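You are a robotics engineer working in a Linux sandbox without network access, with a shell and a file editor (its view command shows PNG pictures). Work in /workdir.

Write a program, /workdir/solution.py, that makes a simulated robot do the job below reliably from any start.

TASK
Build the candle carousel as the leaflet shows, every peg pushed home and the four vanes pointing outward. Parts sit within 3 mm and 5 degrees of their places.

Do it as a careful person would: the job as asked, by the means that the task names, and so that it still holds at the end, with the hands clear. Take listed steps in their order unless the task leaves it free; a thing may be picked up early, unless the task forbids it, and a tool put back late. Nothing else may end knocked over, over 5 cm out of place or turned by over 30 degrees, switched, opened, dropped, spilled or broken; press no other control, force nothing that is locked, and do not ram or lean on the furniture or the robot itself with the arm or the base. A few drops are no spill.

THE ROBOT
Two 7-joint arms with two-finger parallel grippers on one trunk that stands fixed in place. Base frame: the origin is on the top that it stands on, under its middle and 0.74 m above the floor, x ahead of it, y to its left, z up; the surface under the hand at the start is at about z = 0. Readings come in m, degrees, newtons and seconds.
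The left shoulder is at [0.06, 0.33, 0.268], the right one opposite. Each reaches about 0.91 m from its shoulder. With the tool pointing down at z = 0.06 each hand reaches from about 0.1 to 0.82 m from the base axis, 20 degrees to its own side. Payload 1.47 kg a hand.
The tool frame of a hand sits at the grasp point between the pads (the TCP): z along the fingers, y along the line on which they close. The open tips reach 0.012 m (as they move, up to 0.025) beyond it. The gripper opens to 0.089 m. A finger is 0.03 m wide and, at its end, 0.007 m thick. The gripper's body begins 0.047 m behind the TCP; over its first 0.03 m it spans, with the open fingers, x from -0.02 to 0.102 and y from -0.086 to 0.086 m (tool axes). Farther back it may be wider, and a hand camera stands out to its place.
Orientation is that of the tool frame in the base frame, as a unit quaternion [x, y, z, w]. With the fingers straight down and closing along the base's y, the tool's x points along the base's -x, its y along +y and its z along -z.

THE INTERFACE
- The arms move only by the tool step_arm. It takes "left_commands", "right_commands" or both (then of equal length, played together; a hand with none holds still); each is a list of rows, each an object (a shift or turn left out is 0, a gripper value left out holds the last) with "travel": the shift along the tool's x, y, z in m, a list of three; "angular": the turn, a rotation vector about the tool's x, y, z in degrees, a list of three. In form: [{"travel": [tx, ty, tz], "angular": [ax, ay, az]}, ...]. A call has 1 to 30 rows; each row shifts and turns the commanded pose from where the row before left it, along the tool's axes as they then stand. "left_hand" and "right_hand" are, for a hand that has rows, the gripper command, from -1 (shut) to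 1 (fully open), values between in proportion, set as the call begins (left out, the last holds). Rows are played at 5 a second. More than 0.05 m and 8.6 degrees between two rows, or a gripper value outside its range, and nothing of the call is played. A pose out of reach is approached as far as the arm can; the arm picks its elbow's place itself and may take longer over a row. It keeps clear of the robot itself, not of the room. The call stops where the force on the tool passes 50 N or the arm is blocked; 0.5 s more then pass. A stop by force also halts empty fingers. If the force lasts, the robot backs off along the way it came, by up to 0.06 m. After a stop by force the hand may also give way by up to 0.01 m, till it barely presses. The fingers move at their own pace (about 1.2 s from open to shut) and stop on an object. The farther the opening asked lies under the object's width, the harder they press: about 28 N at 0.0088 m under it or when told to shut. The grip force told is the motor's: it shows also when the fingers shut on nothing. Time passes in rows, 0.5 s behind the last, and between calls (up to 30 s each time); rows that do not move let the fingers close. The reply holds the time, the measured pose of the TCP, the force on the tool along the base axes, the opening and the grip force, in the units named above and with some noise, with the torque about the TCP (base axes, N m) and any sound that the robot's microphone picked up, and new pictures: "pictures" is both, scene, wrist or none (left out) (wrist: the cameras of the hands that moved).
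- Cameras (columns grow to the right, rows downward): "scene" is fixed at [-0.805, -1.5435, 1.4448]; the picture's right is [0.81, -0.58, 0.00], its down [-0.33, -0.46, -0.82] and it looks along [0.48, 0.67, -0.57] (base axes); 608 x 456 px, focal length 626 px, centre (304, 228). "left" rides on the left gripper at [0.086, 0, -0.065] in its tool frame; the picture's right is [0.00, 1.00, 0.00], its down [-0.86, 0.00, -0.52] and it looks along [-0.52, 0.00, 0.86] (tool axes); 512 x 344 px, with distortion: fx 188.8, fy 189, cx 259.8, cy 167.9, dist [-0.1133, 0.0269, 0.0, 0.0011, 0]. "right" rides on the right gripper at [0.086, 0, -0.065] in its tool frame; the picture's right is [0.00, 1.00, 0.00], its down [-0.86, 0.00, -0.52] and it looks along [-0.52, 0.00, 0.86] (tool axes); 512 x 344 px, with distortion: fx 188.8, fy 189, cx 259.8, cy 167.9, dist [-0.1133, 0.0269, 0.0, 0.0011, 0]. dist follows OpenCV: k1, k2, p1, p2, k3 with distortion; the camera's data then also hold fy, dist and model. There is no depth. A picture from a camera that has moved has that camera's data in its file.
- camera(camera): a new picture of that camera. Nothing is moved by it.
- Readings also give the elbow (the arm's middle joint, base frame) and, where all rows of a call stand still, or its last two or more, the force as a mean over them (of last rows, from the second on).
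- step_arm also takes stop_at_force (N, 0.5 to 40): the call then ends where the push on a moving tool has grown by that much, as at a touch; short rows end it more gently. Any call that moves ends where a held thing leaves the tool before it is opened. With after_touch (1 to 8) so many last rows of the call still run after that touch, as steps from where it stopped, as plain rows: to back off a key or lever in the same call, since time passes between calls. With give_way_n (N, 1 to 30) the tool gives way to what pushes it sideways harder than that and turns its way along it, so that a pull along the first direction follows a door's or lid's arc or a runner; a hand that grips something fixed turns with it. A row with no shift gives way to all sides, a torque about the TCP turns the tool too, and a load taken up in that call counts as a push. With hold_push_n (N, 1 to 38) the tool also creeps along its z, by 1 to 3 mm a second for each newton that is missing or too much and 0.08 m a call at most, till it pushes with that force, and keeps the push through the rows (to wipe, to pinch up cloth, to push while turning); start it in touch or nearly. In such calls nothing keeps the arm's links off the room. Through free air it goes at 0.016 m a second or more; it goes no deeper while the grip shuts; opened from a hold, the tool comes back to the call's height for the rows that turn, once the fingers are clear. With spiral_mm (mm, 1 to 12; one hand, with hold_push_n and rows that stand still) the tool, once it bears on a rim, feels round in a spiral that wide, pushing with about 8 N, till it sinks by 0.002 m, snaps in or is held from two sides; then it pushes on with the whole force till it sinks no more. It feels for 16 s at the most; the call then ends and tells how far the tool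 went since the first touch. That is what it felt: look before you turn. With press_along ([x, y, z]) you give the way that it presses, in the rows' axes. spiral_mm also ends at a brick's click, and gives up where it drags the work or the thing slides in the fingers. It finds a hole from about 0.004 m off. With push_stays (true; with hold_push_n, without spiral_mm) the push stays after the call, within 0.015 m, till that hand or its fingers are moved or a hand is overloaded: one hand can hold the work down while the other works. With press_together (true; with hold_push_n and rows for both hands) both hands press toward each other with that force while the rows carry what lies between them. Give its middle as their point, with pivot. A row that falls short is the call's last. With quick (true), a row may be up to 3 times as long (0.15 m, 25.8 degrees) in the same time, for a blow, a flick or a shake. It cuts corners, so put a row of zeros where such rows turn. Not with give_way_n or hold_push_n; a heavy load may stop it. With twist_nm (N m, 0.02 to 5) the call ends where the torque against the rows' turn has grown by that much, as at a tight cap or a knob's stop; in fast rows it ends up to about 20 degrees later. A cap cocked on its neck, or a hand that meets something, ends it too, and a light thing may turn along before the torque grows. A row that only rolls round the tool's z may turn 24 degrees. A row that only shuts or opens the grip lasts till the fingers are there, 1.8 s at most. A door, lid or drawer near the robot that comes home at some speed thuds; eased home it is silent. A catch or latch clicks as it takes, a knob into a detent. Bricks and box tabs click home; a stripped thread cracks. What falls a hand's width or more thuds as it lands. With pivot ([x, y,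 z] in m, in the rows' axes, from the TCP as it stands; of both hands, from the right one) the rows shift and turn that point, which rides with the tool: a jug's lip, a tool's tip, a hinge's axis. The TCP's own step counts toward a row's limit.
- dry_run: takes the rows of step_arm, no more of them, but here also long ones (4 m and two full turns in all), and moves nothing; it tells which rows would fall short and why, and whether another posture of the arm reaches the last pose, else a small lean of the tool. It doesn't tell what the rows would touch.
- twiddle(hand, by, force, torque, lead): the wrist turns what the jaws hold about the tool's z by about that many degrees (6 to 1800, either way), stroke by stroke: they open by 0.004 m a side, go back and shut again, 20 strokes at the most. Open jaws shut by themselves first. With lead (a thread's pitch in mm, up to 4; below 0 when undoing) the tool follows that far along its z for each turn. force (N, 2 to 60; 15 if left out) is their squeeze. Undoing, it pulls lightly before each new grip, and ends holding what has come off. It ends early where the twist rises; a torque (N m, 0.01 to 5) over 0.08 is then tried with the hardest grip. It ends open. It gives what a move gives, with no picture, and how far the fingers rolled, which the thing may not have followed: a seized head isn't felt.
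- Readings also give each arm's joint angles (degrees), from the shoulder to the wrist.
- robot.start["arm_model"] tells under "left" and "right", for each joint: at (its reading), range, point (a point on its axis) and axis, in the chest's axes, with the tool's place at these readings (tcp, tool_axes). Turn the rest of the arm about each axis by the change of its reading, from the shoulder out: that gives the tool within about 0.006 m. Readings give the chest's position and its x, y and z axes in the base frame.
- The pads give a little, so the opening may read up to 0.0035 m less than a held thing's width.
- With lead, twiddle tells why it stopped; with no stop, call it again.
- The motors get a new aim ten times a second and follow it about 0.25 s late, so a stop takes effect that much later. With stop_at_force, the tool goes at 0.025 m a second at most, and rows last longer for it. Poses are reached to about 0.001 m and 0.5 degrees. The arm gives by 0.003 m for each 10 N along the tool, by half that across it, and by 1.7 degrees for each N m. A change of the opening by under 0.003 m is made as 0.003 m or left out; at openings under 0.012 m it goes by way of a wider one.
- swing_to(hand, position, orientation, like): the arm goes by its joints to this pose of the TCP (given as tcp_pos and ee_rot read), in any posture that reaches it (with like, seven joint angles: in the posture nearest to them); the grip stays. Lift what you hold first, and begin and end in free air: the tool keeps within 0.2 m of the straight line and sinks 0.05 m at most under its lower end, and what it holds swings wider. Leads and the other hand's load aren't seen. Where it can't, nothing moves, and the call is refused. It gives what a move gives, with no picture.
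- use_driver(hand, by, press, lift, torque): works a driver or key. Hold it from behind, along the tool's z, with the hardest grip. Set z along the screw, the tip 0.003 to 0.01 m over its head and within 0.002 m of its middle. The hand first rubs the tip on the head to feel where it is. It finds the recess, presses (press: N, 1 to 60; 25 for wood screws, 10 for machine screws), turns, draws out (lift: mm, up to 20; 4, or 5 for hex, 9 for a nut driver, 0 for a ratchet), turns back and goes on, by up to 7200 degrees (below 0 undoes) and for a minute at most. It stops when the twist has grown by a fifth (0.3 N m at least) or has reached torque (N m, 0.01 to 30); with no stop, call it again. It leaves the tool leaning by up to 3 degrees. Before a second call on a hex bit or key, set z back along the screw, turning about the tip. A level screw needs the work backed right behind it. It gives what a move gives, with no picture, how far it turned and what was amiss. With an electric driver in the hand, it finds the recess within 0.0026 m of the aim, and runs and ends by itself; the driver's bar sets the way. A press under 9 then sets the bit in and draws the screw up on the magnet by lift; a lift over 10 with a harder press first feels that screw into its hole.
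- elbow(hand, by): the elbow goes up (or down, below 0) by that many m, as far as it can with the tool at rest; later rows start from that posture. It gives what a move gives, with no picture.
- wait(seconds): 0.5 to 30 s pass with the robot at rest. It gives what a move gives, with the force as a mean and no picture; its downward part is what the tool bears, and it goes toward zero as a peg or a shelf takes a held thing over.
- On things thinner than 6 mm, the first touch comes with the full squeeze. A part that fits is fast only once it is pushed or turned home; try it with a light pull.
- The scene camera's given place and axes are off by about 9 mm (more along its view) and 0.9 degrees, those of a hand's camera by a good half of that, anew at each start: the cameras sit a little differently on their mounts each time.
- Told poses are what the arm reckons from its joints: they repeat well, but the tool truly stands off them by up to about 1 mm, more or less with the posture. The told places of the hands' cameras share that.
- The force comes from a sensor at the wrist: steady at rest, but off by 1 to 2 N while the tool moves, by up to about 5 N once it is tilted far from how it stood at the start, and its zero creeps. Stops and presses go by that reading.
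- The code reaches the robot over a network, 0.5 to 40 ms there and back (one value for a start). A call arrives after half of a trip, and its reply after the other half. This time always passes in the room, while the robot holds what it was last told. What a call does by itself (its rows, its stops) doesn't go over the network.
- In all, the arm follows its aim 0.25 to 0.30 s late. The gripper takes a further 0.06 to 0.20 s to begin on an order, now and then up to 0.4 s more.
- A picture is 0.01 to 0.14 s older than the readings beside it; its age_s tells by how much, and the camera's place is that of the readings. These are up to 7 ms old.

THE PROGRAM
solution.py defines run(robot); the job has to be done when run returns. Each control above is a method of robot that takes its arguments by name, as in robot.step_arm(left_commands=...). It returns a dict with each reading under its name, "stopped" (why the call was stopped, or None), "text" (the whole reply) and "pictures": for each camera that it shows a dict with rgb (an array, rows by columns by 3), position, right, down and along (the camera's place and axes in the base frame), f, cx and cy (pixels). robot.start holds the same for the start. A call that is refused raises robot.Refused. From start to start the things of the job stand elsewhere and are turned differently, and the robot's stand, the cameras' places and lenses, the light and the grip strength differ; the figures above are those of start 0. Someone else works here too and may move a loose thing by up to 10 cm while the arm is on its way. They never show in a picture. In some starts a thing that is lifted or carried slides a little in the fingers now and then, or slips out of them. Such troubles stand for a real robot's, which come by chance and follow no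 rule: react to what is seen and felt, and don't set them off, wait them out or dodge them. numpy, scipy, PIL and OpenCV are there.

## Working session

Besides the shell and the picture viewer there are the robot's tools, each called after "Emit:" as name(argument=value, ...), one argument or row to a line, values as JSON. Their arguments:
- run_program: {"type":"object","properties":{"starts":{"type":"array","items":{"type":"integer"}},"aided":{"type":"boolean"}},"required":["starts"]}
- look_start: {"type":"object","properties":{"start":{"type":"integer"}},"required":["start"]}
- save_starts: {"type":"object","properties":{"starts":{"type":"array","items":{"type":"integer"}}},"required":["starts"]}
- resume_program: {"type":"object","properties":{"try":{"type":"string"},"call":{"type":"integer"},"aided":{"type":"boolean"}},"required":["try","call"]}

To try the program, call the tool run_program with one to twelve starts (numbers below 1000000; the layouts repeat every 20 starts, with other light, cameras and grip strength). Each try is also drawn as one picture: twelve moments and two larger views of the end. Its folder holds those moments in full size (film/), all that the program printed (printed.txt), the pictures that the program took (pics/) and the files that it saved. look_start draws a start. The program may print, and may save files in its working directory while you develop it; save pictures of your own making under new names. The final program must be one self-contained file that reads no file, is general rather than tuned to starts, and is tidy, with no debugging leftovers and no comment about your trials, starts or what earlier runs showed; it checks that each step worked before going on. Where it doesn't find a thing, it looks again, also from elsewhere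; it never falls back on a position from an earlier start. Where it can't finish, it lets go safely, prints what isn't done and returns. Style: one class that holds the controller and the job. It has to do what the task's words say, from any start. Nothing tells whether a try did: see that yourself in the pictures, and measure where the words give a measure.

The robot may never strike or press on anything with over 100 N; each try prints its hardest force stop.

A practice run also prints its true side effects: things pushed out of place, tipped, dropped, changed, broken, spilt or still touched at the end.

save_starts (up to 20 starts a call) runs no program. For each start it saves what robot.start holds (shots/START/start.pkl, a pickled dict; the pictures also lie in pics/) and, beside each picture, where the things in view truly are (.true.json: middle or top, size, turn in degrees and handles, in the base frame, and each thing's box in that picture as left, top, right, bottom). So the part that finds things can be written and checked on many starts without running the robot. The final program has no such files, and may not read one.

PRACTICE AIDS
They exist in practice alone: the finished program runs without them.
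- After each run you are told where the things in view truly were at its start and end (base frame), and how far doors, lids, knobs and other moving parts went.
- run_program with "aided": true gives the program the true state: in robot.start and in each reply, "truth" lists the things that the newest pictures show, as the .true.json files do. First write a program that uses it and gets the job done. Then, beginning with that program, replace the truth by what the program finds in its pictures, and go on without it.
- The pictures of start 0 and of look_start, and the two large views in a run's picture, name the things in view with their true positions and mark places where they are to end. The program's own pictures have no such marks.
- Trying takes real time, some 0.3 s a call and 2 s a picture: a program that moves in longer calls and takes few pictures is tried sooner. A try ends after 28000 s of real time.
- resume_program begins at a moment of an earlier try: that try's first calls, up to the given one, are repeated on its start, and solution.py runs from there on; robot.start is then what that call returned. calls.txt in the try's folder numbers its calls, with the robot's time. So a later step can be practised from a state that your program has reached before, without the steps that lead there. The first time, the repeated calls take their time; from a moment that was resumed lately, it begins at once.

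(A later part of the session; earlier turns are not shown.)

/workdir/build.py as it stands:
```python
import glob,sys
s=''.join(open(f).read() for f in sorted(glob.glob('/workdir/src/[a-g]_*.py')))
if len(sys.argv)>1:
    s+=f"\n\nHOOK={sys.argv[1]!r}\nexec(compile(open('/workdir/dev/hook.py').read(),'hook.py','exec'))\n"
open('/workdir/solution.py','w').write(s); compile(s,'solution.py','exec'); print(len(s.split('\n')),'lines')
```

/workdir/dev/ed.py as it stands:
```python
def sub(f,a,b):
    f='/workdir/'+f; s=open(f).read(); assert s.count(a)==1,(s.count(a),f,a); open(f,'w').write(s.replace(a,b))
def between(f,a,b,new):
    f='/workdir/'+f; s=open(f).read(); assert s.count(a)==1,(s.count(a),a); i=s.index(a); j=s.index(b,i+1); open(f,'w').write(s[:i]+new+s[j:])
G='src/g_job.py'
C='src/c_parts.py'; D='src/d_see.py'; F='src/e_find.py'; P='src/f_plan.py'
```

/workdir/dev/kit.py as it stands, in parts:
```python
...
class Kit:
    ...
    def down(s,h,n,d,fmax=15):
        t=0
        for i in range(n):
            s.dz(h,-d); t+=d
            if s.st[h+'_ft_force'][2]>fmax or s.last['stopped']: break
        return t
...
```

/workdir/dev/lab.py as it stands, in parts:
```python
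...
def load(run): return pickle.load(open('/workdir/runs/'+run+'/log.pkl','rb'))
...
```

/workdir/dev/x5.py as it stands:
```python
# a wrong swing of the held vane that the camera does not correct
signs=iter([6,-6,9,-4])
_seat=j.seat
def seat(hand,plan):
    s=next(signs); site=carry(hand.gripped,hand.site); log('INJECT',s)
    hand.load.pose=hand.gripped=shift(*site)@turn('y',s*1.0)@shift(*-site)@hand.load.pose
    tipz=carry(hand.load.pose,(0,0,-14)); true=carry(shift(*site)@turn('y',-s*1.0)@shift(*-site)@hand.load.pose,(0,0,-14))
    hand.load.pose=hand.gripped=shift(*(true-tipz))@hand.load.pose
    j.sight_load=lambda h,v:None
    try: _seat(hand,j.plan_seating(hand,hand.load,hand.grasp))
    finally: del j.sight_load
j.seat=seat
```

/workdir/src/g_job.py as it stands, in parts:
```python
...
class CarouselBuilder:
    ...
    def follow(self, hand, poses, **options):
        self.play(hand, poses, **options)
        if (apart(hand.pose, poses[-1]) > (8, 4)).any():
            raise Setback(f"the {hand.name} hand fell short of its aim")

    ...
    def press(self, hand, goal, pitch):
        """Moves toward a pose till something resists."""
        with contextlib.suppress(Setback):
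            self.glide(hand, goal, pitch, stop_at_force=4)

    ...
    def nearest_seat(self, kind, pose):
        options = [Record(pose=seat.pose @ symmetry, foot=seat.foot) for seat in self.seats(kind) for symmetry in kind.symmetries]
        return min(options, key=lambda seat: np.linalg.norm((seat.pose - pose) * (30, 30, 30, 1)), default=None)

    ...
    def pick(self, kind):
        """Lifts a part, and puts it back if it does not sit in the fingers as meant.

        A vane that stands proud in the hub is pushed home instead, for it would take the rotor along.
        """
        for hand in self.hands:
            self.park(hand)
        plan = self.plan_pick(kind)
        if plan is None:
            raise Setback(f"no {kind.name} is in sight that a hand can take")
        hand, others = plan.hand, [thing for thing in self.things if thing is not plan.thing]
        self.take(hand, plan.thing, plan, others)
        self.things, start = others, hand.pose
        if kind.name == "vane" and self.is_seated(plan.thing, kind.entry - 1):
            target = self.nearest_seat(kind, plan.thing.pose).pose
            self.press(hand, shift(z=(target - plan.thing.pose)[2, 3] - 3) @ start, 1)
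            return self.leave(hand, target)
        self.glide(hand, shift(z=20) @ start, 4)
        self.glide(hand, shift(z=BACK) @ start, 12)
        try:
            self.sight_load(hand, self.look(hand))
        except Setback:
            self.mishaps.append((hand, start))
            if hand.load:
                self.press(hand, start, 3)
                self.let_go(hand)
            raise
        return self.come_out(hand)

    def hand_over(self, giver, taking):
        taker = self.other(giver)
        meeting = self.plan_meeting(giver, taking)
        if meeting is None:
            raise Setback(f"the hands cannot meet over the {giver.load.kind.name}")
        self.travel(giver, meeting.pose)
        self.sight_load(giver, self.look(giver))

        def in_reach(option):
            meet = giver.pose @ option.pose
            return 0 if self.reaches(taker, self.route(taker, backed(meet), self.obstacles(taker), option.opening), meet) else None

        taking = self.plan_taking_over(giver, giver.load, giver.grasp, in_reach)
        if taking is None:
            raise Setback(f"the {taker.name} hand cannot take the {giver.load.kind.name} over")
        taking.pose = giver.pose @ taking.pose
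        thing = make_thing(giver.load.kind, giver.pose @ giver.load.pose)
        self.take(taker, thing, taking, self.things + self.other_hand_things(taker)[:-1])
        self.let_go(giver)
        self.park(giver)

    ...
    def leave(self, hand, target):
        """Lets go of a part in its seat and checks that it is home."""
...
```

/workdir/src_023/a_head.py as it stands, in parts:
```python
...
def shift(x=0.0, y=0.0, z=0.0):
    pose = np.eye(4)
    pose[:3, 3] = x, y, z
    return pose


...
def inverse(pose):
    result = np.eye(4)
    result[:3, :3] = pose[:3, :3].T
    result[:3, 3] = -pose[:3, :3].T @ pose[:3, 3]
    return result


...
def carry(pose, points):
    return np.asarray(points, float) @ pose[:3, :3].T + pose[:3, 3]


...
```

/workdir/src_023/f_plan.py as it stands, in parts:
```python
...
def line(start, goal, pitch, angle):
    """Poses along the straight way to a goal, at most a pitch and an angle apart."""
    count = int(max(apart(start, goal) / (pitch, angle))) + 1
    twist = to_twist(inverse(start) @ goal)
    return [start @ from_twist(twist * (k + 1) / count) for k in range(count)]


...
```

```bash
cd /workdir && cat src/d_see.py src/e_find.py
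```

```text
# ------------------------------------------------------------------ pictures

# Tint, warmth and lightness from log RGB, and their mean and spread for each stuff.
SHADE = np.array([[1.0, -1.5, 0.5], [0.045, 1.045, -0.955], [1 / 3, 1 / 3, 1 / 3]])
COLOURS = {TABLE: ((0.00, -0.01, -0.33), (0.02, 0.03, 0.22)), FELT: ((-0.10, -0.17, -1.0), (0.025, 0.035, 0.22)),
           WOOD: ((0.03, 0.18, -0.68), (0.03, 0.06, 0.3)), BROWN: ((0.27, 0.10, -1.2), (0.05, 0.1, 0.25)),
           GREEN: ((-0.58, 0.17, -1.3), (0.15, 0.08, 0.35)), RED: ((0.78, -0.10, -1.1), (0.18, 0.07, 0.35)),
           BRASS: ((-0.03, 0.60, -1.3), (0.12, 0.22, 0.45)), WAX: ((-0.015, 0.05, -0.48), (0.02, 0.025, 0.25)),
           HAND: ((0.0, -0.2, -1.9), (0.07, 0.1, 0.3))}


def likeness(shades, widen=1.0):
    """For each shade, how likely it is to belong to each stuff."""
    odds = np.zeros((HAND + 1, len(shades)), np.float32)
    for stuff, (mean, spread) in COLOURS.items():
        distance = (shades - np.float32(mean)) ** 2 @ np.float32(spread) ** -2 / widen ** 2
        odds[stuff] = (1 + distance / 12) ** -8 / np.prod(spread) / widen ** 3
    odds /= odds.sum(0) + 3.0
    odds[[UNKNOWN, HOLE, STEEL, HAND]] = 1
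    return odds


def shades_of(colours):
    return np.float32(np.log(colours + 0.06) @ SHADE.T)


def make_view(rgb, lens, tool, camera, opening):
    """A picture in linear light, with the likeness of every pixel.  The colour cast is taken from the felt and the table.

    Paint may be whitened by glare, and what lies in the shadow between the fingers may be lighter than it looks.
    """
    image = np.float32(rgb) / 255
    colours = cv2.GaussianBlur(image, (0, 0), 0.7).reshape(-1, 3)
    some, tinge = shades_of(colours[::37]), np.zeros(3, np.float32)
    for widen in (3, 3, 2, 2, 1.5, 1.5, 1, 1):
        odds = likeness(some - tinge, widen)
        tinge = sum(odds[k] @ (some - np.float32(COLOURS[k][0])) for k in (FELT, TABLE)) / (odds[[FELT, TABLE]].sum() + 20)
    odds = likeness(shades_of(colours) - tinge)
    balanced = (colours + 0.06) / np.exp(np.linalg.solve(SHADE, tinge * (1, 1, 0))) - 0.06
    bright = np.flatnonzero(balanced.min(1) > 0.2)
    for share in (0.55, 0.8, 0.93):
        bare = likeness(shades_of(balanced[bright] - share * balanced[bright].min(1, keepdims=True)), 1.3)
        for paint in (RED, GREEN):
            odds[paint, bright] = np.maximum(odds[paint, bright], bare[paint])
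    if opening < 65:
        rays = pixel_rays(lens, image.shape[:2]).reshape(-1, 3) @ camera.mount[:3, :3].T
        _, y, z = (camera.mount[:3, 3] - rays * camera.mount[0, 3] / np.minimum(rays[:, :1], -1e-3)).T
        shadow = np.flatnonzero((np.abs(y) < opening / 2 + 3) & (z < finger_reach(opening) + 6))
        for gain in (1.7, 3, 5):
            odds[:, shadow] = np.maximum(odds[:, shadow], likeness(shades_of(gain * colours[shadow]) - tinge))
    return Record(image=image ** 2.2, looks=np.uint8(255 * odds).reshape(-1, *image.shape[:2]), lens=lens, tool=tool,
                  slack=np.eye(4), camera=camera, opening=opening)


def colour_at(view, stuff, pixels):
    height, width = view.image.shape[:2]
    column, row = (np.clip(pixels[..., k] + 0.5, 0, size - 1).astype(int) for k, size in enumerate((width, height)))
    return view.looks[stuff, row, column] / np.float32(255)


def project(view, points):
    """Pixels of points in the camera's frame; far outside the picture for those out of view."""
    fx, fy, cx, cy, k1, k2, p1, p2, k3 = view.lens
    depth = np.maximum(points[..., 2], 1e-3)
    a, b = np.clip(points[..., 0] / depth, -4, 4), np.clip(points[..., 1] / depth, -4, 4)
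    r = a * a + b * b
    gain = 1 + r * (k1 + r * (k2 + r * k3))
    pixels = np.stack([fx * (a * gain + 2 * p1 * a * b + p2 * (r + 2 * a * a)) + cx,
                       fy * (b * gain + p1 * (r + 2 * b * b) + 2 * p2 * a * b) + cy], -1)
    pixels[points[..., 2] < 5] = -1e4
    return pixels


@functools.lru_cache
def pixel_rays(lens, size):
    fx, fy, cx, cy, *bend = lens
    grid = np.float32(np.mgrid[:size[0], :size[1]][::-1].reshape(2, -1).T)
    flat = cv2.undistortPoints(grid[:, None], np.array([[fx, 0, cx], [0, fy, cy], [0, 0, 1]]), np.array(bend))[:, 0]
    return unit(np.c_[flat, np.ones(len(flat))]).reshape(*size, 3)


def within(view, pixels, border=2):
    height, width = view.image.shape[:2]
    return ((pixels > border) & (pixels < [width - 1 - border, height - 1 - border])).all(-1)


def sample(image, pixels, how=cv2.INTER_LINEAR):
    """Values of an image at an array of pixels."""
    flat = pixels.reshape(-1, 2).astype(np.float32)
    padded = np.resize(flat, (len(flat) // 1024 + 1, 1024, 2))
    values = cv2.remap(image, padded, None, how, borderMode=cv2.BORDER_REPLICATE)
    return values.reshape(-1, *image.shape[2:])[:len(flat)].reshape(*pixels.shape[:-1], *image.shape[2:])


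def camera_pose(view):
    return view.tool @ view.slack @ view.camera.mount


def in_camera(view, thing):
    """Pose of a thing in a view's camera frame; a held thing's pose is kept in the tool's frame."""
    return inverse(view.camera.mount if thing.held else camera_pose(view)) @ thing.pose


def staged(view, things):
    return [(thing.model, in_camera(view, thing)) for thing in things] + \
           [(shape, inverse(view.camera.mount) @ pose) for shape, pose in hand_solids(view.opening)]


def visible_edges(view, things, owner, most=900):
    """Edge samples of things[owner] that a view shows, with the stuff on their two sides."""
    placed = staged(view, things)
    shape, pose = placed[owner]
    local, tangents = outline(shape, inverse(pose)[:3, 3])
    points, tangents = carry(pose, local), tangents @ pose[:3, :3].T
    pixels = project(view, points)
    pitch = np.linalg.norm(project(view, points + SPACING * tangents) - pixels, axis=1)
    keep = np.flatnonzero(within(view, pixels, 4) & (pitch > 0.2))
    keep = keep[cast(placed, unit(points[keep])).depth > np.linalg.norm(points[keep], axis=1) - 0.5]
    points, tangents = points[keep], tangents[keep]
    reach = np.linalg.norm(points, axis=1)
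    across = unit(np.cross(tangents, points)) * (points[:, 2:] ** 2 / reach[:, None] / view.lens[0])
    a, b, wide_a, wide_b = (cast(placed, unit(points + k * across)) for k in (-0.4, 0.4, -2.0, 2.0))
    step = np.abs(np.minimum(a.depth, 1e4) - np.minimum(b.depth, 1e4)) > 6
    crease = (a.normal * b.normal).sum(1) < 0.6
    good = ((a.owner == owner) | (b.owner == owner)) & ((a.stuff != b.stuff) | step | crease)
    for side in (wide_a, wide_b):
        good &= (side.stuff != HAND) | (side.depth > reach + 3)
    good &= (a.stuff == wide_a.stuff) & (b.stuff == wide_b.stuff)
    weight = np.minimum(pitch[keep] / 2, 1) * np.where(a.stuff != b.stuff, 1, np.where(step, 0.4, 0.2))
    good = np.flatnonzero(good)
    stride = len(good) // most + 1
    good = good[::stride]
    return Record(points=local[keep[good]], tangents=tangents[good] @ pose[:3, :3],
                  across=across[good] @ pose[:3, :3], weight=np.minimum(weight[good] * stride, 1),
                  sides=np.c_[a.stuff, b.stuff][good], own=np.c_[a.owner, b.owner][good] == owner)


def edge_frames(view, pose, edges):
    """Pixels and picture normals of edge samples at a pose."""
    points = carry(pose, edges.points)
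    pixels = project(view, points)
    along = unit(project(view, points + 0.1 * edges.tangents @ pose[:3, :3].T) - pixels)
    normals = np.c_[-along[:, 1], along[:, 0]]
    across = project(view, points + edges.across @ pose[:3, :3].T) - pixels
    return pixels, normals * np.sign((normals * across).sum(1))[:, None]


def find_edges(view, pixels, normals, edges, reach):
    """Offset along each normal to the best step between the expected colours, and its quality."""
    offsets = np.arange(-np.ceil(reach) - 2, np.ceil(reach) + 2.1, 0.5)
    line = pixels[:, None] + offsets[:, None] * normals[:, None]
    along = np.c_[-normals[:, 1], normals[:, 0]][:, None]
    profile = sum(sample(view.image, line + k * along, cv2.INTER_CUBIC) for k in (-0.8, 0, 0.8)) / 3
    change = profile[:, 4:-2] - profile[:, 2:-4]
    grey = change.mean(2)
    strength = np.sqrt(grey ** 2 + 4 * ((change - grey[..., None]) ** 2).mean(2))
    before, here, after = strength[:, :-2], strength[:, 1:-1], strength[:, 2:]
    offsets = offsets[4:-4]
    contrast = here / (profile[:, 4:-4].mean(2).clip(0) + 0.018)
    quality = ((here >= before) & (here > after)) * contrast ** 2 / (contrast ** 2 + 0.12 ** 2)
    first, second = (colour_at(view, edges.sides[:, k, None], line) for k in (0, 1))
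    doubt = np.where(edges.own, 0.85, 0.4)
    match = (1 - doubt[:, :1] * (1 - first[:, :-8])) * (1 - doubt[:, 1:] * (1 - second[:, 8:]))
    swapped = np.maximum(first[:, 8:] - first[:, :-8], 0) + np.maximum(second[:, :-8] - second[:, 8:], 0)
    quality *= np.sqrt(match) * np.maximum(1 - swapped, 0.05)
    rank = quality * contrast ** 0.3 * np.exp(-(offsets / reach) ** 2)
    best = np.arange(len(pixels)), rank.argmax(1)
    bend = np.minimum(before[best] - 2 * here[best] + after[best], -1e-9)
    return offsets[best[1]] + 0.25 * np.clip((before[best] - after[best]) / bend, -1, 1), quality[best]


def make_thing(kind, pose, held=False):
    return Record(kind=kind, model=kind.model, pose=pose, held=held, home=False)


def free(thing, spread, pivot=None, prior=None, riders=(), axes=np.eye(4)):
    """Lets a fit move a thing, and its riders with it, by about spread along and about the outer axes."""
    prior = thing.pose if prior is None else prior
    pivot = carry(prior, thing.model.middle) if pivot is None else pivot
    return Record(holder=thing, key="pose", prior=prior, spread=spread, frame=inverse(prior) @ shift(*pivot) @ axes,
                  riders=riders)


def free_mount(camera):
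    return Record(holder=camera, key="mount", prior=camera.told_mount, spread=MOUNT_SPREAD, frame=np.eye(4), riders=())


def free_view(view):
    return Record(holder=view, key="slack", prior=np.eye(4), spread=ARM_SPREAD, frame=np.eye(4), riders=())


def fit(views, things, slots, reaches=(4, 2.5, 1.5)):
    """Moves what the slots set free till the things' edges lie on those of the pictures.

    Each free thing gets a score: the share of its visible edges that was found.
    """
    column = {id(mover): k for k, slot in enumerate(slots) for mover in (slot.holder, *slot.riders)}
    stiffness = np.concatenate([np.asarray(slot.spread, float) ** -2 for slot in slots])
    owners = [k for k, thing in enumerate(things) if id(thing) in column]
    for reach in reaches:
        pairs = [(view, things[k], visible_edges(view, things, k)) for view in views for k in owners]
        pairs = [pair for pair in pairs if len(pair[2].points) > 3]
        for _ in range(2):
            marks = []
            for view, thing, edges in pairs:
                pixels, normals = edge_frames(view, in_camera(view, thing), edges)
                offset, quality = find_edges(view, pixels, normals, edges, reach)
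                marks.append((pixels + offset[:, None] * normals, normals, quality))
            for softness in (reach / 2, reach / 3):
                hessian = np.diag(stiffness)
                pull = -stiffness * np.concatenate([to_twist(
                    inverse(slot.prior @ slot.frame) @ getattr(slot.holder, slot.key) @ slot.frame) for slot in slots])
                tally = {id(things[k]): np.zeros(2) for k in owners}
                for (view, thing, edges), (targets, normals, quality) in zip(pairs, marks):
                    slot = slots[column[id(thing)]]
                    points = carry(in_camera(view, thing), edges.points)
                    pixels = project(view, points + 0.01 * np.eye(4, 3, -1)[:, None])
                    error = ((targets - pixels[0]) * normals).sum(1)
                    slope = ((pixels[1:] - pixels[0]) * normals).sum(2).T / 0.01
                    frames = [(thing, in_camera(view, slot.holder) @ slot.frame, 1), (view.camera, np.eye(4), -1)]
                    frames += [] if thing.held else [(view, inverse(view.camera.mount), -1)]
                    frames = [frame for frame in frames if id(frame[0]) in column]
                    jacobian = np.hstack([sign * np.c_[slope @ frame[:3, :3], np.radians(
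                        np.cross(points - frame[:3, 3], slope) @ frame[:3, :3])] for _, frame, sign in frames])
                    index = np.concatenate([6 * column[id(frame[0])] + np.arange(6) for frame in frames])
                    weight = edges.weight * quality / (1 + (error / softness) ** 2) ** 2
                    hessian[np.ix_(index, index)] += jacobian.T @ (jacobian * weight[:, None])
                    pull[index] += jacobian.T @ (weight * error)
                    tally[id(thing)] += edges.weight @ (quality / (1 + (error / 0.9) ** 4)), edges.weight.sum()
                for slot, twist in zip(slots, np.linalg.solve(hessian, pull).reshape(-1, 6)):
                    frame = getattr(slot.holder, slot.key) @ slot.frame
                    for mover in (slot.holder, *slot.riders):
                        setattr(mover, slot.key, rigid(frame @ from_twist(twist) @ inverse(frame) @ getattr(mover, slot.key)))
    for k in owners:
        found, things[k].shown = tally[id(things[k])]
        things[k].score = found / max(things[k].shown, 10)


# ------------------------------------------------------------------ searching

def gather(views, known, stuffs, low, high, cell):
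    """For a grid of places, how well the views agree that each stuff is there (from -1 to 1).

    A view has no say where a known thing hides the place or shows the same stuff behind it.
    """
    grid = np.stack(np.meshgrid(*[np.arange(a, b, cell, np.float32) for a, b in zip(low, high)], indexing="ij"), -1)
    sights = []
    for view in views:
        rays = pixel_rays(view.lens, view.image.shape[:2])[::2, ::2]
        hit = cast(staged(view, known), rays.reshape(-1, 3))
        depth = ndimage.minimum_filter(hit.depth.reshape(rays.shape[:2]), 3)
        alike = [ndimage.maximum_filter(hit.stuff.reshape(rays.shape[:2]) == stuff, 3) for stuff in stuffs]
        sights.append((view, np.float32(inverse(camera_pose(view))), depth, alike))

    def poll(places):
        votes, voters = np.zeros((2, len(stuffs), len(places)), np.float32)
        for view, pose, depth, alike in sights:
            points = places @ pose[:3, :3].T + pose[:3, 3]
            pixels = project(view, points)
            seen = np.flatnonzero(within(view, pixels))
            column, row = (pixels[seen] / 2 + 0.5).astype(int).T
            distance = np.linalg.norm(points[seen], axis=1)
            say = (distance < depth[row, column] + 4) * np.minimum(250 / distance, 1.5)
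            for k, stuff in enumerate(stuffs):
                vote = 2 * colour_at(view, stuff, pixels[seen]) - 1
                weight = say * ~(alike[k][row, column] & (vote > -0.6))
                votes[k, seen] += weight * vote
                voters[k, seen] += weight
        return votes / (voters + 0.7)

    return np.stack([poll(slab.reshape(-1, 3)) for slab in grid], 1).reshape(-1, *grid.shape[:3])


def probes(kind, rest):
    """Points on a resting part and just outside it, with their stuffs and signed weights."""
    shape = kind.model
    eyes = carry(inverse(rest), [carry(turn("z", 60 * k), (shape.radius + 150, 0, 400)) for k in range(6)])
    points, normals, stuffs = skin(shape, eyes, int(40 + shape.radius))
    outer = points + 5 * normals
    clear = clearance(shape, np.eye(4), outer) > 4
    return (carry(rest, np.vstack([points - normals, outer[clear]])), np.r_[stuffs, stuffs[clear]],
            np.float32([1 / len(points)] * len(points) + [-0.5 / clear.sum()] * clear.sum()))


def guesses(views, known, kind, centre, span):
    """Rough poses of a kind of part near a place, in a list for each promising spot, the best first."""
    cell, margin = kind.cell, kind.model.radius + 3 * kind.cell
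    stuffs = sorted(set(kind.model.stuff) - {STEEL})
    low = np.r_[np.asarray(centre[:2]) - span - margin, 0]
    high = np.r_[np.asarray(centre[:2]) + span + margin, kind.ceiling]
    evidence = np.pad(gather(views, known, stuffs, low, high, cell), ((0, 0), (0, 0), (0, 0), (0, 1)))
    promise = ndimage.uniform_filter(evidence[stuffs.index(kind.stuff)].max(2).clip(0) ** 2, int(0.4 * margin / cell))
    border = int(margin / cell)
    seeds = 2 * np.argwhere(promise[border:-border:2, border:-border:2] > 0.04) + border
    seeds = seeds[np.argsort(-promise[tuple(seeds.T)])[:600]]
    if not len(seeds):
        return []
    strides = np.array(evidence.strides) // evidence.itemsize
    yaws, levels = np.arange(0, 360, kind.yaw_step), np.array(kind.levels)
    scores = np.zeros((len(kind.rests), len(yaws), len(seeds), len(levels)))
    for rest, table in zip(kind.rests, scores):
        points, stuff, weight = probes(kind, rest)
        layer = np.searchsorted(stuffs, stuff).clip(0, len(stuffs) - 1) * strides[0]
        up = np.rint((points[:, 2] + levels[:, None]) / cell).astype(int).clip(0, evidence.shape[3] - 1)
        for k, yaw in enumerate(yaws):
            across = np.rint(carry(turn("z", yaw), points)[:, :2] / cell).astype(int) @ strides[1:3]
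            table[k] = evidence.ravel()[(seeds @ strides[1:3])[:, None, None] + (layer + across + up)] @ weight
    spots, least = [], max(0.55 * scores.max(), 0.05)
    while scores.max() > least and len(spots) < 5:
        near = np.flatnonzero(np.linalg.norm(seeds - seeds[scores.max((0, 1, 3)).argmax()], axis=1) * cell < 0.5 * margin)
        local, poses = scores[:, :, near], []
        while local.max() > least and len(poses) < 60:
            rest, yaw, seed, level = np.unravel_index(local.argmax(), local.shape)
            poses.append(shift(*(low[:2] + cell * seeds[near[seed]]), levels[level]) @ turn("z", yaws[yaw]) @ kind.rests[rest])
            local[rest, np.abs(wrap(yaws - yaws[yaw])) < 100] = 0
        scores[:, :, near] = 0
        spots.append(poses)
    return spots


def weigh(views, known, thing):
    """Notes how well a thing's colours match, and gives the pixels that it explains, less those it contradicts."""
    gain = right = total = 0
    for view in views:
        pixels = project(view, carry(in_camera(view, thing), thing.model.points))
        pixels = pixels[within(view, pixels)].astype(int)
        if len(pixels):
            (left, top), (last, bottom) = pixels.min(0), pixels.max(0)
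            step = 1 + int(np.sqrt((last - left) * (bottom - top)) / 110)
            window = np.s_[top:bottom + 2:step, left:last + 2:step]
            rays = pixel_rays(view.lens, view.image.shape[:2])[window]
            size, rays = rays.shape[:2], rays.reshape(-1, 3)
            own = cast([(thing.model, in_camera(view, thing))], rays)
            covered = np.flatnonzero(own.owner == 0)
            behind = cast(staged(view, known), rays[covered])
            shows = own.depth[covered] < behind.depth
            stuff = own.stuff[covered][shows]
            match = view.looks[(slice(None), *window)].reshape(HAND + 1, -1)[stuff, covered[shows]] / 255
            gain += ((2 * match - 1) * (behind.stuff[shows] != stuff)).sum() * step ** 2
            inner = ndimage.binary_erosion((own.owner == 0).reshape(size)).ravel()[covered[shows]] + 0.15
            right, total = right + match @ inner, total + inner.sum()
    thing.colour = right / max(total, 15)
    return gain


def best_views(views, known, thing, count):
    """The views that show most of a thing."""
    shown = [visible_edges(view, [thing] + known, 0).weight.sum() for view in views]
    return [views[k] for k in np.argsort(shown)[::-1][:count] if shown[k] > 5]


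def unrest(known, thing):
    """How far a thing is from lying still: the gap that it would tip or fall through, or its depth in the ground."""
    points = carry(thing.pose, thing.model.points)
    gaps = np.min([points[:, 2]] + [clearance(other.model, other.pose, points) for other in known], 0)
    sides = (points - carry(thing.pose, thing.kind.centre)) @ np.array(turns("z", *range(0, 360, 30)))[:, 0, :3].T > -2
    plugged_in = gaps.min() < -3
    tipping = 0 if plugged_in else np.where(sides, gaps[:, None], 30).min(0).max()
    return max(tipping, np.minimum(-gaps, FELT_LEVEL - points[:, 2]).max())


def try_pose(views, known, kind, pose, reaches=(6, 4, 2.5, 1.5), spread=None, pivot=None):
    thing = make_thing(kind, pose)
    fit(views, known + [thing], [free(thing, kind.spread if spread is None else spread, pivot)], reaches)
    doubt = 0.04 * max(unrest(known, thing) - 2.5, 0)
    thing.merit = (2 * thing.score - 1 - doubt) * thing.shown + weigh(views, known, thing) / 4
    return thing


def convincing(thing):
    return bool(thing) and thing.score > 0.42 and thing.colour > 0.55 and thing.shown > (5 if thing.held else 12)


def likeliest(things):
    return max(things, key=lambda thing: thing.merit)


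def among_twins(views, known, thing):
    """The best of a fitted thing and the poses in which it would look much the same."""
    return likeliest([try_pose(views, known, thing.kind, thing.pose @ twin, (4, 2.5, 1.5))
                      for twin in [np.eye(4)] + thing.kind.twins])


def search(views, known, kind, centre, span):
    """Matches for one more part of a kind near a place, the best first."""
    finds = []
    for poses in guesses(views, known, kind, centre, span):
        some = best_views(views, known, make_thing(kind, poses[0]), 4)
        poses.sort(key=lambda pose: -weigh(some, known, make_thing(kind, pose)))
        finds.append(likeliest(try_pose(some, known, kind, pose) for pose in poses[:6]))
    for find in sorted(finds, key=lambda find: -find.score * find.colour):
        yield among_twins(best_views(views, known, find, 4), known, find)
```

```bash
cd /workdir && cat src/f_plan.py; cut -c1-900 runs/026_start213/log.txt | grep -v " dry \| look " | head -80
```

```text
# ------------------------------------------------------------------ planning

BACK = 60.0
GRAZE = -0.7
WRIST_LENGTH = 270.0
HANDOVER_COST = 20.0


def bearings(hand, poses):
    """For tool poses: their tilt vectors, the yaw at which the wrist is centred, and the wrist's turn from there."""
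    along = poses[:, :3, 2]
    tilts = unit(np.cross(-Z, along)) * np.degrees(np.arccos(np.clip(-along[:, 2:], -1, 1)))
    level = Rotation.from_rotvec(-tilts, degrees=True).apply(poses[:, :3, 0])
    centre = heading((poses[:, :3, 3] - WRIST_LENGTH * along - hand.shoulder).T) + 180 - 9 * hand.side
    return tilts, centre, wrap(heading(-level.T) - centre)


def strain(hand, poses):
    """How awkward tool poses are for an arm: tilted, at the end of the wrist's turn, too near or too far."""
    tilts, _, twist = bearings(hand, poses)
    reach = np.linalg.norm((poses[:, :3, 3] - WRIST_LENGTH * poses[:, :3, 2] - hand.shoulder)[:, :2], axis=1)
    return (np.linalg.norm(tilts, axis=1) / 20) ** 2 + (np.abs(twist) / 150) ** 2 + (np.maximum(np.abs(twist) - 135, 0) / 8) ** 2 \
        + (np.maximum(210 - reach, 0) / 18) ** 2 + (np.maximum(reach - 420, 0) / 70) ** 2


def line(start, goal, pitch, angle):
    """Poses along the straight way to a goal, at most a pitch and an angle apart."""
    count = int(max(apart(start, goal) / (pitch, angle))) + 1
    twist = to_twist(inverse(start) @ goal)
    return [start @ from_twist(twist * (k + 1) / count) for k in range(count)]


def sweep(hand, start, goal, pitch, angle):
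    """Like line, from the hand's present attitude, but turning the way round that the wrist can."""
    tilts, centre, twist = bearings(hand, np.array([start, goal]))
    if min(abs(twist[0]), abs(hand.roll)) > 125 and twist[0] * hand.roll * hand.side < 0:
        twist[0] -= 360 * np.sign(twist[0])
    a, b = np.c_[[start[:3, 3], goal[:3, 3]], tilts, centre + twist]
    count = int(max(np.linalg.norm((b - a)[:3]) / pitch, (np.linalg.norm((b - a)[3:6]) + abs(b[6] - a[6])) / angle)) + 1
    return [from_twist(way[:6]) @ turn("z", way[6]) @ DOWN for way in np.linspace(a, b, count + 1)[1:]]


def backed(pose, distance=BACK):
    return pose @ shift(z=-distance)


def withdrawal(pose):
    return [backed(pose, distance) for distance in (0, 12, 26, 42, BACK)]


def bulk(opening, load=None):
    """Test points on a hand and on what it holds."""
    return np.vstack(hand_points(round(opening)) + ((carry(load.pose, load.model.points[::4]),) if load else ()))


def room(obstacles, poses, points):
    """Least distance between obstacles and points that ride through poses."""
    spots = np.vstack([carry(pose, points) for pose in poses])
    low, high = spots.min(0) - 30, spots.max(0) + 30
    least = 30.0
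    for shape, pose in obstacles:
        middle = carry(pose, shape.middle)
        if np.linalg.norm(middle - middle.clip(low, high)) < shape.radius:
            least = min(least, clearance(shape, pose, spots).min())
    return least


def crowding(obstacles, poses, opening, least=0.8):
    """Cost of the hand's nearness to obstacles at poses, or None where the fingers have less than the least room."""
    tips, body = hand_points(opening)
    gap = room(obstacles, poses, tips)
    space = room(obstacles, poses, body) if gap > least else 0
    return 12 * np.exp(-gap / 2.2) + 12 * np.exp((4 - space) / 6) if space > 2 else None


def grasp_cost(obstacles, shape, pose, option):
    """Cost of closing on a part at option.pose, or None where there is no room; sets option.opening."""
    width, costs = option.grasp.width + abs(option.grasp.skew) // 6, {}
    if room([(shape, pose)], [option.pose], hand_points(width + 3)[0]) < 0.5 \
            or crowding(obstacles, [option.pose], width, GRAZE) is None:
        return None
    way = withdrawal(option.pose)
    for extra, cost in ((18, 0), (12, 2), (8, 5)):
        opening = max(width + extra, 13)
        if cost < min(costs.values(), default=np.inf) and crowding([(shape, pose)], way, opening) is not None:
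            crowded = crowding(obstacles, way, opening, GRAZE)
            costs.update({} if crowded is None else {opening: cost + crowded})
    option.opening = min(costs, key=costs.get, default=None)
    return costs.get(option.opening)


def grasp_options(thing, grasps, floor=-np.inf):
    """All tool poses for grasps of a thing, but those that take the hand under a floor level."""
    pose = thing.pose
    if thing.kind.folds == ROUND:
        pose = pose @ turn("z", heading(pose[2, :3] if 20 < lean(pose) < 160 else pose[0, :3]))
    for grasp in grasps:
        poses = pose @ thing.kind.symmetries @ grasp.pose
        lowest = (poses[:, 2, :3] @ hand_corners(grasp.width + 8).T).min(1) + poses[:, 2, 3]
        yield grasp, poses[lowest > floor]


def least_prospect(grasp):
    """The least that it can cost to go on from a grasp to a seat."""
    return (HANDOVER_COST + 6) * grasp.handovers or (lean(grasp.hold @ DOWN) / 20) ** 2


def cheapest(options, *tests, patience=4000):
    """An option of about the least cost.  Each test adds to the cost or rules it out, and is run only when needed."""
    heap = [(option.cost, k, 0) for k, option in enumerate(options)]
    heapq.heapify(heap)
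    while heap and patience > 0:
        _, k, passed = heapq.heappop(heap)
        if passed == len(tests):
            return options[k]
        extra = tests[passed](options[k])
        if extra is None:
            patience -= 5 ** passed
        else:
            options[k].cost += extra
            heapq.heappush(heap, (options[k].cost - 1.5 * (passed + 1), k, passed + 1))
    return None
   0.0   1.0  == deliver right call 580
 815.1   1.4   load vane [ 267 -133   85] yaw -162 tilt 6.0 err [-1.6 -0.5  0.7] true -162/6.0 sc 0.76 n 38 c 0.92 moved [ 0.0 -0.0  0.0  0.0 -0.0  0.0]
 815.1   1.4   INJECT 6
 815.1   1.4   seat [267  38 234] yaw 129 tilt 6 cost 2.5
 821.9   2.0    sight base [281  19  27] yaw 82 tilt 0.3 err [-0.9 -0.6 -0.8] true -98/0.0 sc 0.63 n 234 c -1.00 ; spindle [281  20 118] yaw -54 tilt 0.3 err [-1.2 -0.3 -0.3] true -55/0.0 sc 0.82 n 96 c -1.00 ; hub [281  19 194] yaw 129 tilt 0.6 err [-1.2 -0.9  0.9] true 129/0.0 sc 0.87 n 270 c -1.00
 853.0   2.0    feed True [0:0.0,0.2] (0.5,0.7,7.2|-0.2,-0.1,3.8) [2:-0.1,0.0] (-0.1,0.0,0.1|-0.2,-0.3,2.5) (-0.2,0.6,0.1|-0.3,-0.3,4.7) (-0.4,0.3,0.0|-0.4,-0.1,3.3)
 858.8   2.6    sight base [281  19  27] yaw 82 tilt 0.3 err [-0.9 -0.6 -0.9] true -98/0.0 sc 0.59 n 200 c -1.00 ; spindle [281  20 118] yaw -54 tilt 0.1 err [-1.0 -0.5 -0.4] true -55/0.0 sc 0.86 n 64 c -1.00 ; hub [280  20 193] yaw 129 tilt 1.1 err [-1.6 -0.3  0.4] true 129/1.0 sc 0.85 n 215 c -1.00
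 858.8   2.8   seated vane [243  67 203] yaw 129 tilt 2.8 err [-1.5 -0.3  1.2] true 129/3.0 sc 0.72 n 103 c 0.95
 858.8   2.8  == pick vane call 618
 864.5   2.8   residual [2.7 0.5]
 884.6   4.4    took w 12.1 F [-0.5  0.0  0.7]
 888.8   4.7   load vane [ 384 -205   86] yaw -91 tilt 6.2 err [-0.9 -1.5  0.4] true -91/6.0 sc 0.66 n 36 c 0.93 moved [-0.0 -0.0 -0.4  0.0 -0.4  0.2]
 888.8   4.7  == deliver right call 641
 889.9   5.1   load vane [ 384 -205   86] yaw -91 tilt 6.2 err [-0.8 -1.5  0.4] true -91/6.0 sc 0.65 n 36 c 0.92 moved [ 0.0 -0.0  0.0 -0.0 -0.0  0.0]
 889.9   5.1   INJECT -6
 889.9   5.2   seat [255  -2 231] yaw -141 tilt 7 cost 5.5
 896.2   5.8    sight base [282  19  28] yaw 82 tilt 0.3 err [-0.4 -1.1 -0.4] true -98/0.0 sc 0.53 n 200 c -1.00 ; spindle [281  19 118] yaw -53 tilt 0.2 err [-0.8 -0.9  0.1] true -55/0.0 sc 0.80 n 42 c -1.00 ; hub [281  19 194] yaw 129 tilt 0.7 err [-0.7 -0.7  0.9] true 129/1.0 sc 0.84 n 225 c -1.00
 915.0   5.9    feed True [2:0.2,0.1] (0.5,-0.1,4.9|-0.5,-0.1,3.2) (1.4,0.3,4.8|-1.1,-0.2,6.0) (0.9,-0.3,4.8|-0.7,0.1,3.2)
 920.9   6.6    sight base [282  19  28] yaw 82 tilt 0.2 err [-0.5 -0.8 -0.4] true -98/0.0 sc 0.53 n 199 c -1.00 ; spindle [281  19 118] yaw -55 tilt 0.3 err [-1.0 -0.6  0.1] true -55/0.0 sc 0.83 n 29 c -1.00 ; hub [280  19 193] yaw 129 tilt 1.6 err [-0.8 -0.3  0.5] true 129/1.0 sc 0.81 n 162 c -1.00
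 920.9   6.6   !! seat RuntimeError('the vane is not home')
 920.9   6.6  survey
 929.4   6.7   residual [2.6 0.4]
 970.3  15.3  mounts [ 2.8  1.7  1.7 -0.1  0.8  0.1] [ 0.7  1.5  4.0  0.4 -0.3 -0.3] told [0.0 0.0 0.0] [0.0 0.0 0.0]
 970.3  15.3     board [340  25  14] yaw -0 tilt 0.0 err [-0.4 -0.1  0.0] true -90/0.0 sc 0.74 n 6055 c -1.00 
 970.3  15.3     base [282  20  28] yaw 82 tilt 0.2 err [-0.4 -0.3 -0.3] true -98/0.0 sc 0.57 n 1823 c 0.82 
 970.3  15.3     vane [ 444 -203   28] yaw -89 tilt 7.7 err [-0.7 -0.2  1.0] true -90/6.0 sc -1.00 n -1 c -1.00 
 970.3  15.3     vane [ 215 -230   17] yaw -156 tilt 26.0 err [-0.5 -0.1  0.3] true -156/26.0 sc -1.00 n -1 c -1.00 
 970.3  15.3     spindle [281  20 118] yaw -55 tilt 0.1 err [-0.7 -0.2  0.3] true -55/0.0 sc 0.83 n 29 c -1.00 HOME
 970.3  15.3     pillar [275 -30  98] yaw -8 tilt 0.4 err [-0.4  0.3  0.2] true -98/0.0 sc -1.00 n -1 c -1.00 HOME
 970.3  15.3     pillar [288  69  98] yaw 82 tilt 0.6 err [-0.8 -0.1  0.4] true -9/0.0 sc -1.00 n -1 c -1.00 HOME
 970.3  15.3     yoke [281  19 162] yaw -98 tilt 0.3 err [-0.7 -0.7  0.7] true -98/0.0 sc -1.00 n -1 c -1.00 HOME
 970.3  15.3     candle [224 -17  66] yaw 97 tilt 0.2 err [-0.5  0.4 -0.4] true 7/0.0 sc 0.00 n 0 c -1.00 HOME
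 970.3  15.3     candle [339  56  66] yaw 52 tilt 0.6 err [-0.8 -0.3 -0.1] true -38/0.0 sc 0.65 n 8 c -1.00 HOME
 970.3  15.3     candle [236  70  66] yaw -143 tilt 0.3 err [-0.4  0.5  0.2] true 127/0.0 sc 0.75 n 17 c -1.00 HOME
 970.3  15.3     candle [327 -30  66] yaw 7 tilt 0.3 err [-0.5 -0.4 -0.3] true -83/0.0 sc 0.83 n 18 c -1.00 HOME
 970.3  15.3     hub [281  19 194] yaw 129 tilt 1.4 err [-0.2  0.2  0.8] true 129/1.0 sc 0.81 n 162 c -1.00 HOME
 970.3  15.3     vane [242  66 204] yaw 129 tilt 2.6 err [-1.0  0.1  1.1] true 129/3.0 sc 0.76 n 135 c 0.95 HOME
 970.3  15.3     vane [234 -20 206] yaw -141 tilt 5.9 err [-0.4  0.5 -0.1] true -141/6.0 sc 0.72 n 107 c 0.96 
 970.3  15.3  == pick vane call 691
1003.6  17.7    took w 12.1 F [-0.7  0.4  1.4]
1005.4  17.7   NOTE stopped in row 6 (left hand): the force on the tool changed by as much as was asked; the commanded pose now lies on the row's line, as far along as the tool got
1005.4  17.7   STOP call 714 left_tcp_pos=[0.258, -0.003, 0.236] left_ee_rot=[0.94, 0.336, 0.041, -0.034] left_ft_force=[-1.0, 0.6, 1.7] left_moment=[-0.18, -0.07, -0.01] left_gripper_width=0.012 left_joint angles=[96.5, -16.0, -31.4, 129.0, -14.2, 68.9, 111.2] left_elbow=[0.091, 0.364, 0.562]
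1011.4  18.4   sight base [282  19  28] yaw 82 tilt 0.2 err [-0.5 -0.6 -0.4] true -98/0.0 sc 0.46 n 190 c 0.82 ; spindle [283  20 118] yaw -54 tilt 1.1 err [ 1.3 -0.2  0.1] true -55/0.0 sc 0.67 n 34 c -1.00 ; hub [281  20 193] yaw 129 tilt 0.7 err [-0.7 -0.4  0.4] true 129/1.0 sc 0.80 n 168 c -1.00
1011.4  18.5  !! pick RuntimeError('the vane is not home')
1011.4  18.5  survey
1061.8  27.2  mounts [ 2.8  1.7  1.7 -0.1  0.8  0.1] [ 0.7  1.5  4.0  0.4 -0.3 -0.3] told [0.0 0.0 0.0] [0.0 0.0 0.0]
1061.8  27.2     board [340  25  14] yaw -0 tilt 0.0 err [-0.3  0.1  0.0] true -90/0.0 sc 0.73 n 6487 c -1.00 
1061.8  27.2     base [282  20  28] yaw 82 tilt 0.2 err [-0.2 -0.1 -0.3] true -98/0.0 sc 0.57 n 1763 c 0.79 
1061.8  27.2     vane [ 444 -203   28] yaw -90 tilt 7.3 err [-0.6 -0.1  0.8] true -90/6.0 sc -1.00 n -1 c -1.00 
1061.8  27.2     vane [ 215 -230   17] yaw -156 tilt 25.9 err [-0.3  0.0 -0.1] true -156/26.0 sc -1.00 n -1 c -1.00 
1061.8  27.2     spindle [282  20 119] yaw -55 tilt 0.2 err [-0.4  0.1  0.6] true -55/0.0 sc 0.67 n 34 c -1.00 HOME
1061.8  27.2     pillar [275 -29  98] yaw -8 tilt 0.5 err [-0.2  0.8  0.3] true -98/0.0 sc -1.00 n -1 c -1.00 HOME
1061.8  27.2     pillar [288  70  99] yaw 82 tilt 0.7 err [-0.5  0.8  0.8] true -9/0.0 sc -1.00 n -1 c -1.00 HOME
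1061.8  27.2     yoke [282  20 162] yaw -98 tilt 0.2 err [-0.4 -0.4  0.7] true -98/0.0 sc -1.00 n -1 c -1.00 HOME
1061.8  27.2     candle [224 -16  66] yaw 97 tilt 0.1 err [-0.2  0.7 -0.2] true 7/0.0 sc 0.00 n 0 c -1.00 HOME
1061.8  27.2     candle [339  56  66] yaw 52 tilt 0.4 err [-0.8  0.2  0.4] true -38/0.0 sc 0.40 n 9 c -1.00 HOME
1061.8  27.2     candle [236  70  66] yaw -143 tilt 0.2 err [-0.1  0.4  0.5] true 127/0.0 sc 0.78 n 18 c -1.00 HOME
1061.8  27.2     candle [328 -30  66] yaw 7 tilt 0.4 err [-0.4 -0.0 -0.0] true -83/0.0 sc 0.62 n 16 c -1.00 HOME
1061.8  27.2     hub [281  20 193] yaw 129 tilt 1.6 err [-0.6  0.1  0.5] true 129/1.0 sc 0.80 n 168 c -1.00 HOME
1061.8  27.2     vane [243  67 204] yaw 129 tilt 2.7 err [-0.4 -0.1  0.7] true 129/3.0 sc 0.67 n 136 c 0.95 HOME
1061.8  27.2     vane [234 -19 206] yaw -141 tilt 4.8 err [-0.5  0.4  0.6] true -141/5.0 sc 0.64 n 111 c 0.97 
1061.8  27.2  == pick vane call 740
1093.7  29.4    took w 12.1 F [-0.5  0.0  0.6]
1094.8  29.4   NOTE stopped in row 3 (right hand): the force on the tool changed by as much as was asked; the commanded pose now lies on the row's line, as far along as the tool got
1094.8  29.4   STOP call 761 right_tcp_pos=[0.258, 0.0, 0.236] right_ee_rot=[0.942, 0.334, 0.033, -0.024] right_ft_force=[-0.5, -0.2, 0.8] right_moment=[-0.03, -0.03, 0.02] right_gripper_width=0.012 right_joint angles=[128.7, -42.4, -57.1, 134.3, -38.6, 71.4, 52.1] right_elbow=[0.205, -0.44, 0.504]
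1100.6  30.0   sight base [282  20  28] yaw 82 tilt 0.2 err [-0.2 -0.1 -0.4] true -98/0.0 sc 0.58 n 193 c 0.79 ; spindle [282  20 118] yaw -55 tilt 0.2 err [-0.1 -0.4  0.1] true -55/0.0 sc 0.86 n 35 c -1.00 ; hub [281  20 193] yaw 129 tilt 1.3 err [-0.8 -0.5  0.1] true 129/1.0 sc 0.82 n 165 c -1.00
1100.6  30.1  !! pick RuntimeError('the vane is not home')
1106.6  30.1  end calls 768 views 28
```

```bash
cd /workdir && cat > /tmp/e.py <<'E'
import sys; sys.path.insert(0,'dev')
from ed import *
sub(G,'''            target = self.nearest_seat(kind, plan.thing.pose).pose
            self.press(hand, shift(z=(target - plan.thing.pose)[2, 3] - 3) @ start, 1)
            return self.leave(hand, target)
''','''            return self.push_home(hand)
''')
sub(G,'''    def hand_over(self, giver, taking):''','''    def push_home(self, hand):
        """Rights a held vane that sticks in the hub, for it binds as long as it droops, and presses it down."""
        pose, peg = hand.pose @ hand.load.pose, (0, 0, -10)
        target = self.nearest_seat(hand.load.kind, pose).pose
        proud = carry(pose, peg) - carry(target, peg)
        upright = shift(*proud) @ target @ inverse(hand.load.pose)
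        self.follow(hand, line(hand.pose, upright, 2, 1.5))
        self.press(hand, shift(z=-proud[2] - 3) @ upright, 1)
        self.leave(hand, target)

    def hand_over(self, giver, taking):''')
E
python3 /tmp/e.py && sed -i 's/signs=iter(\[6,-6,9,-4\])/signs=iter([6,-6,-7,-5,0,0,0,0])/' dev/x5.py && python3 build.py 'most=5;from=025_start213:580;exec=x5.py'
```

```text
1842 lines
```

Emit:
resume_program(
  try="025_start213",
  call=580,
  aided=true,
)

```text
start 213: the program ran to its end; ended at 1402 s after 378 calls; force stops 0; side effects: none; picture: runs/027_start213/film.png
truly, at the start (base frame, m): carousel base middle [0.282, 0.02, 0.028], turned -98.0 degrees; tree spindle middle [0.347, 0.169, 0.102], turned -26.0 degrees; turned pillar middle [0.365, 0.24, 0.082], turned -90.0 degrees; turned pillar middle [0.365, 0.295, 0.082], turned -90.0 degrees; yoke bar middle [0.445, 0.215, 0.02], turned -90.0 degrees; rotor hub middle [0.453, 0.052, 0.022], turned 9.0 degrees; wooden vane middle [0.216, -0.23, 0.017], turned -156.0 degrees; wooden vane middle [0.269, -0.134, 0.024], turned -161.0 degrees; wooden vane middle [0.385, -0.203, 0.028], turned -90.0 degrees; wooden vane middle [0.445, -0.203, 0.028], turned -90.0 degrees; carousel candle middle [0.28, 0.165, 0.05], turned -90.0 degrees; carousel candle middle [0.28, 0.21, 0.05], turned -90.0 degrees; carousel candle middle [0.28, 0.255, 0.05], turned -90.0 degrees; carousel candle middle [0.28, 0.3, 0.05], turned -90.0 degrees; yellow t-shirt middle [0.624, 0.186, 0.035], its own corners (two of the hem, then the upper outer ends) [[0.648, 0.126, 0.001], [0.601, 0.177, 0.001], [0.635, 0.292, 0.001], [0.663, 0.21, 0.001]], the middle of its top edge [0.645, 0.202, 0.077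], 17% lying open; parts board middle [0.34, 0.025, 0.014], turned -90.0 degrees
truly, at the end (base frame, m): carousel base middle [0.282, 0.02, 0.028], turned -98.0 degrees; tree spindle middle [0.282, 0.02, 0.118], turned -57.0 degrees; turned pillar middle [0.275, -0.03, 0.098], turned -98.0 degrees; turned pillar middle [0.289, 0.069, 0.098], turned -9.0 degrees; yoke bar middle [0.282, 0.02, 0.161], turned -98.0 degrees; rotor hub middle [0.282, 0.02, 0.193], turned 127.0 degrees; wooden vane middle [0.319, -0.029, 0.202], turned -53.0 degrees; wooden vane middle [0.245, 0.068, 0.203], turned 127.0 degrees; wooden vane middle [0.234, -0.017, 0.203], turned -143.0 degrees; wooden vane middle [0.331, 0.057, 0.204], turned 37.0 degrees; carousel candle middle [0.224, -0.016, 0.066], turned 7.0 degrees; carousel candle middle [0.339, 0.056, 0.066], turned -38.0 degrees; carousel candle middle [0.236, 0.07, 0.066], turned 127.0 degrees; carousel candle middle [0.328, -0.03, 0.066], turned -83.0 degrees
Setback: the vane is not home.
Setback: the base is not where it was.
Setback: the vane is not home.
The carousel is built.
```

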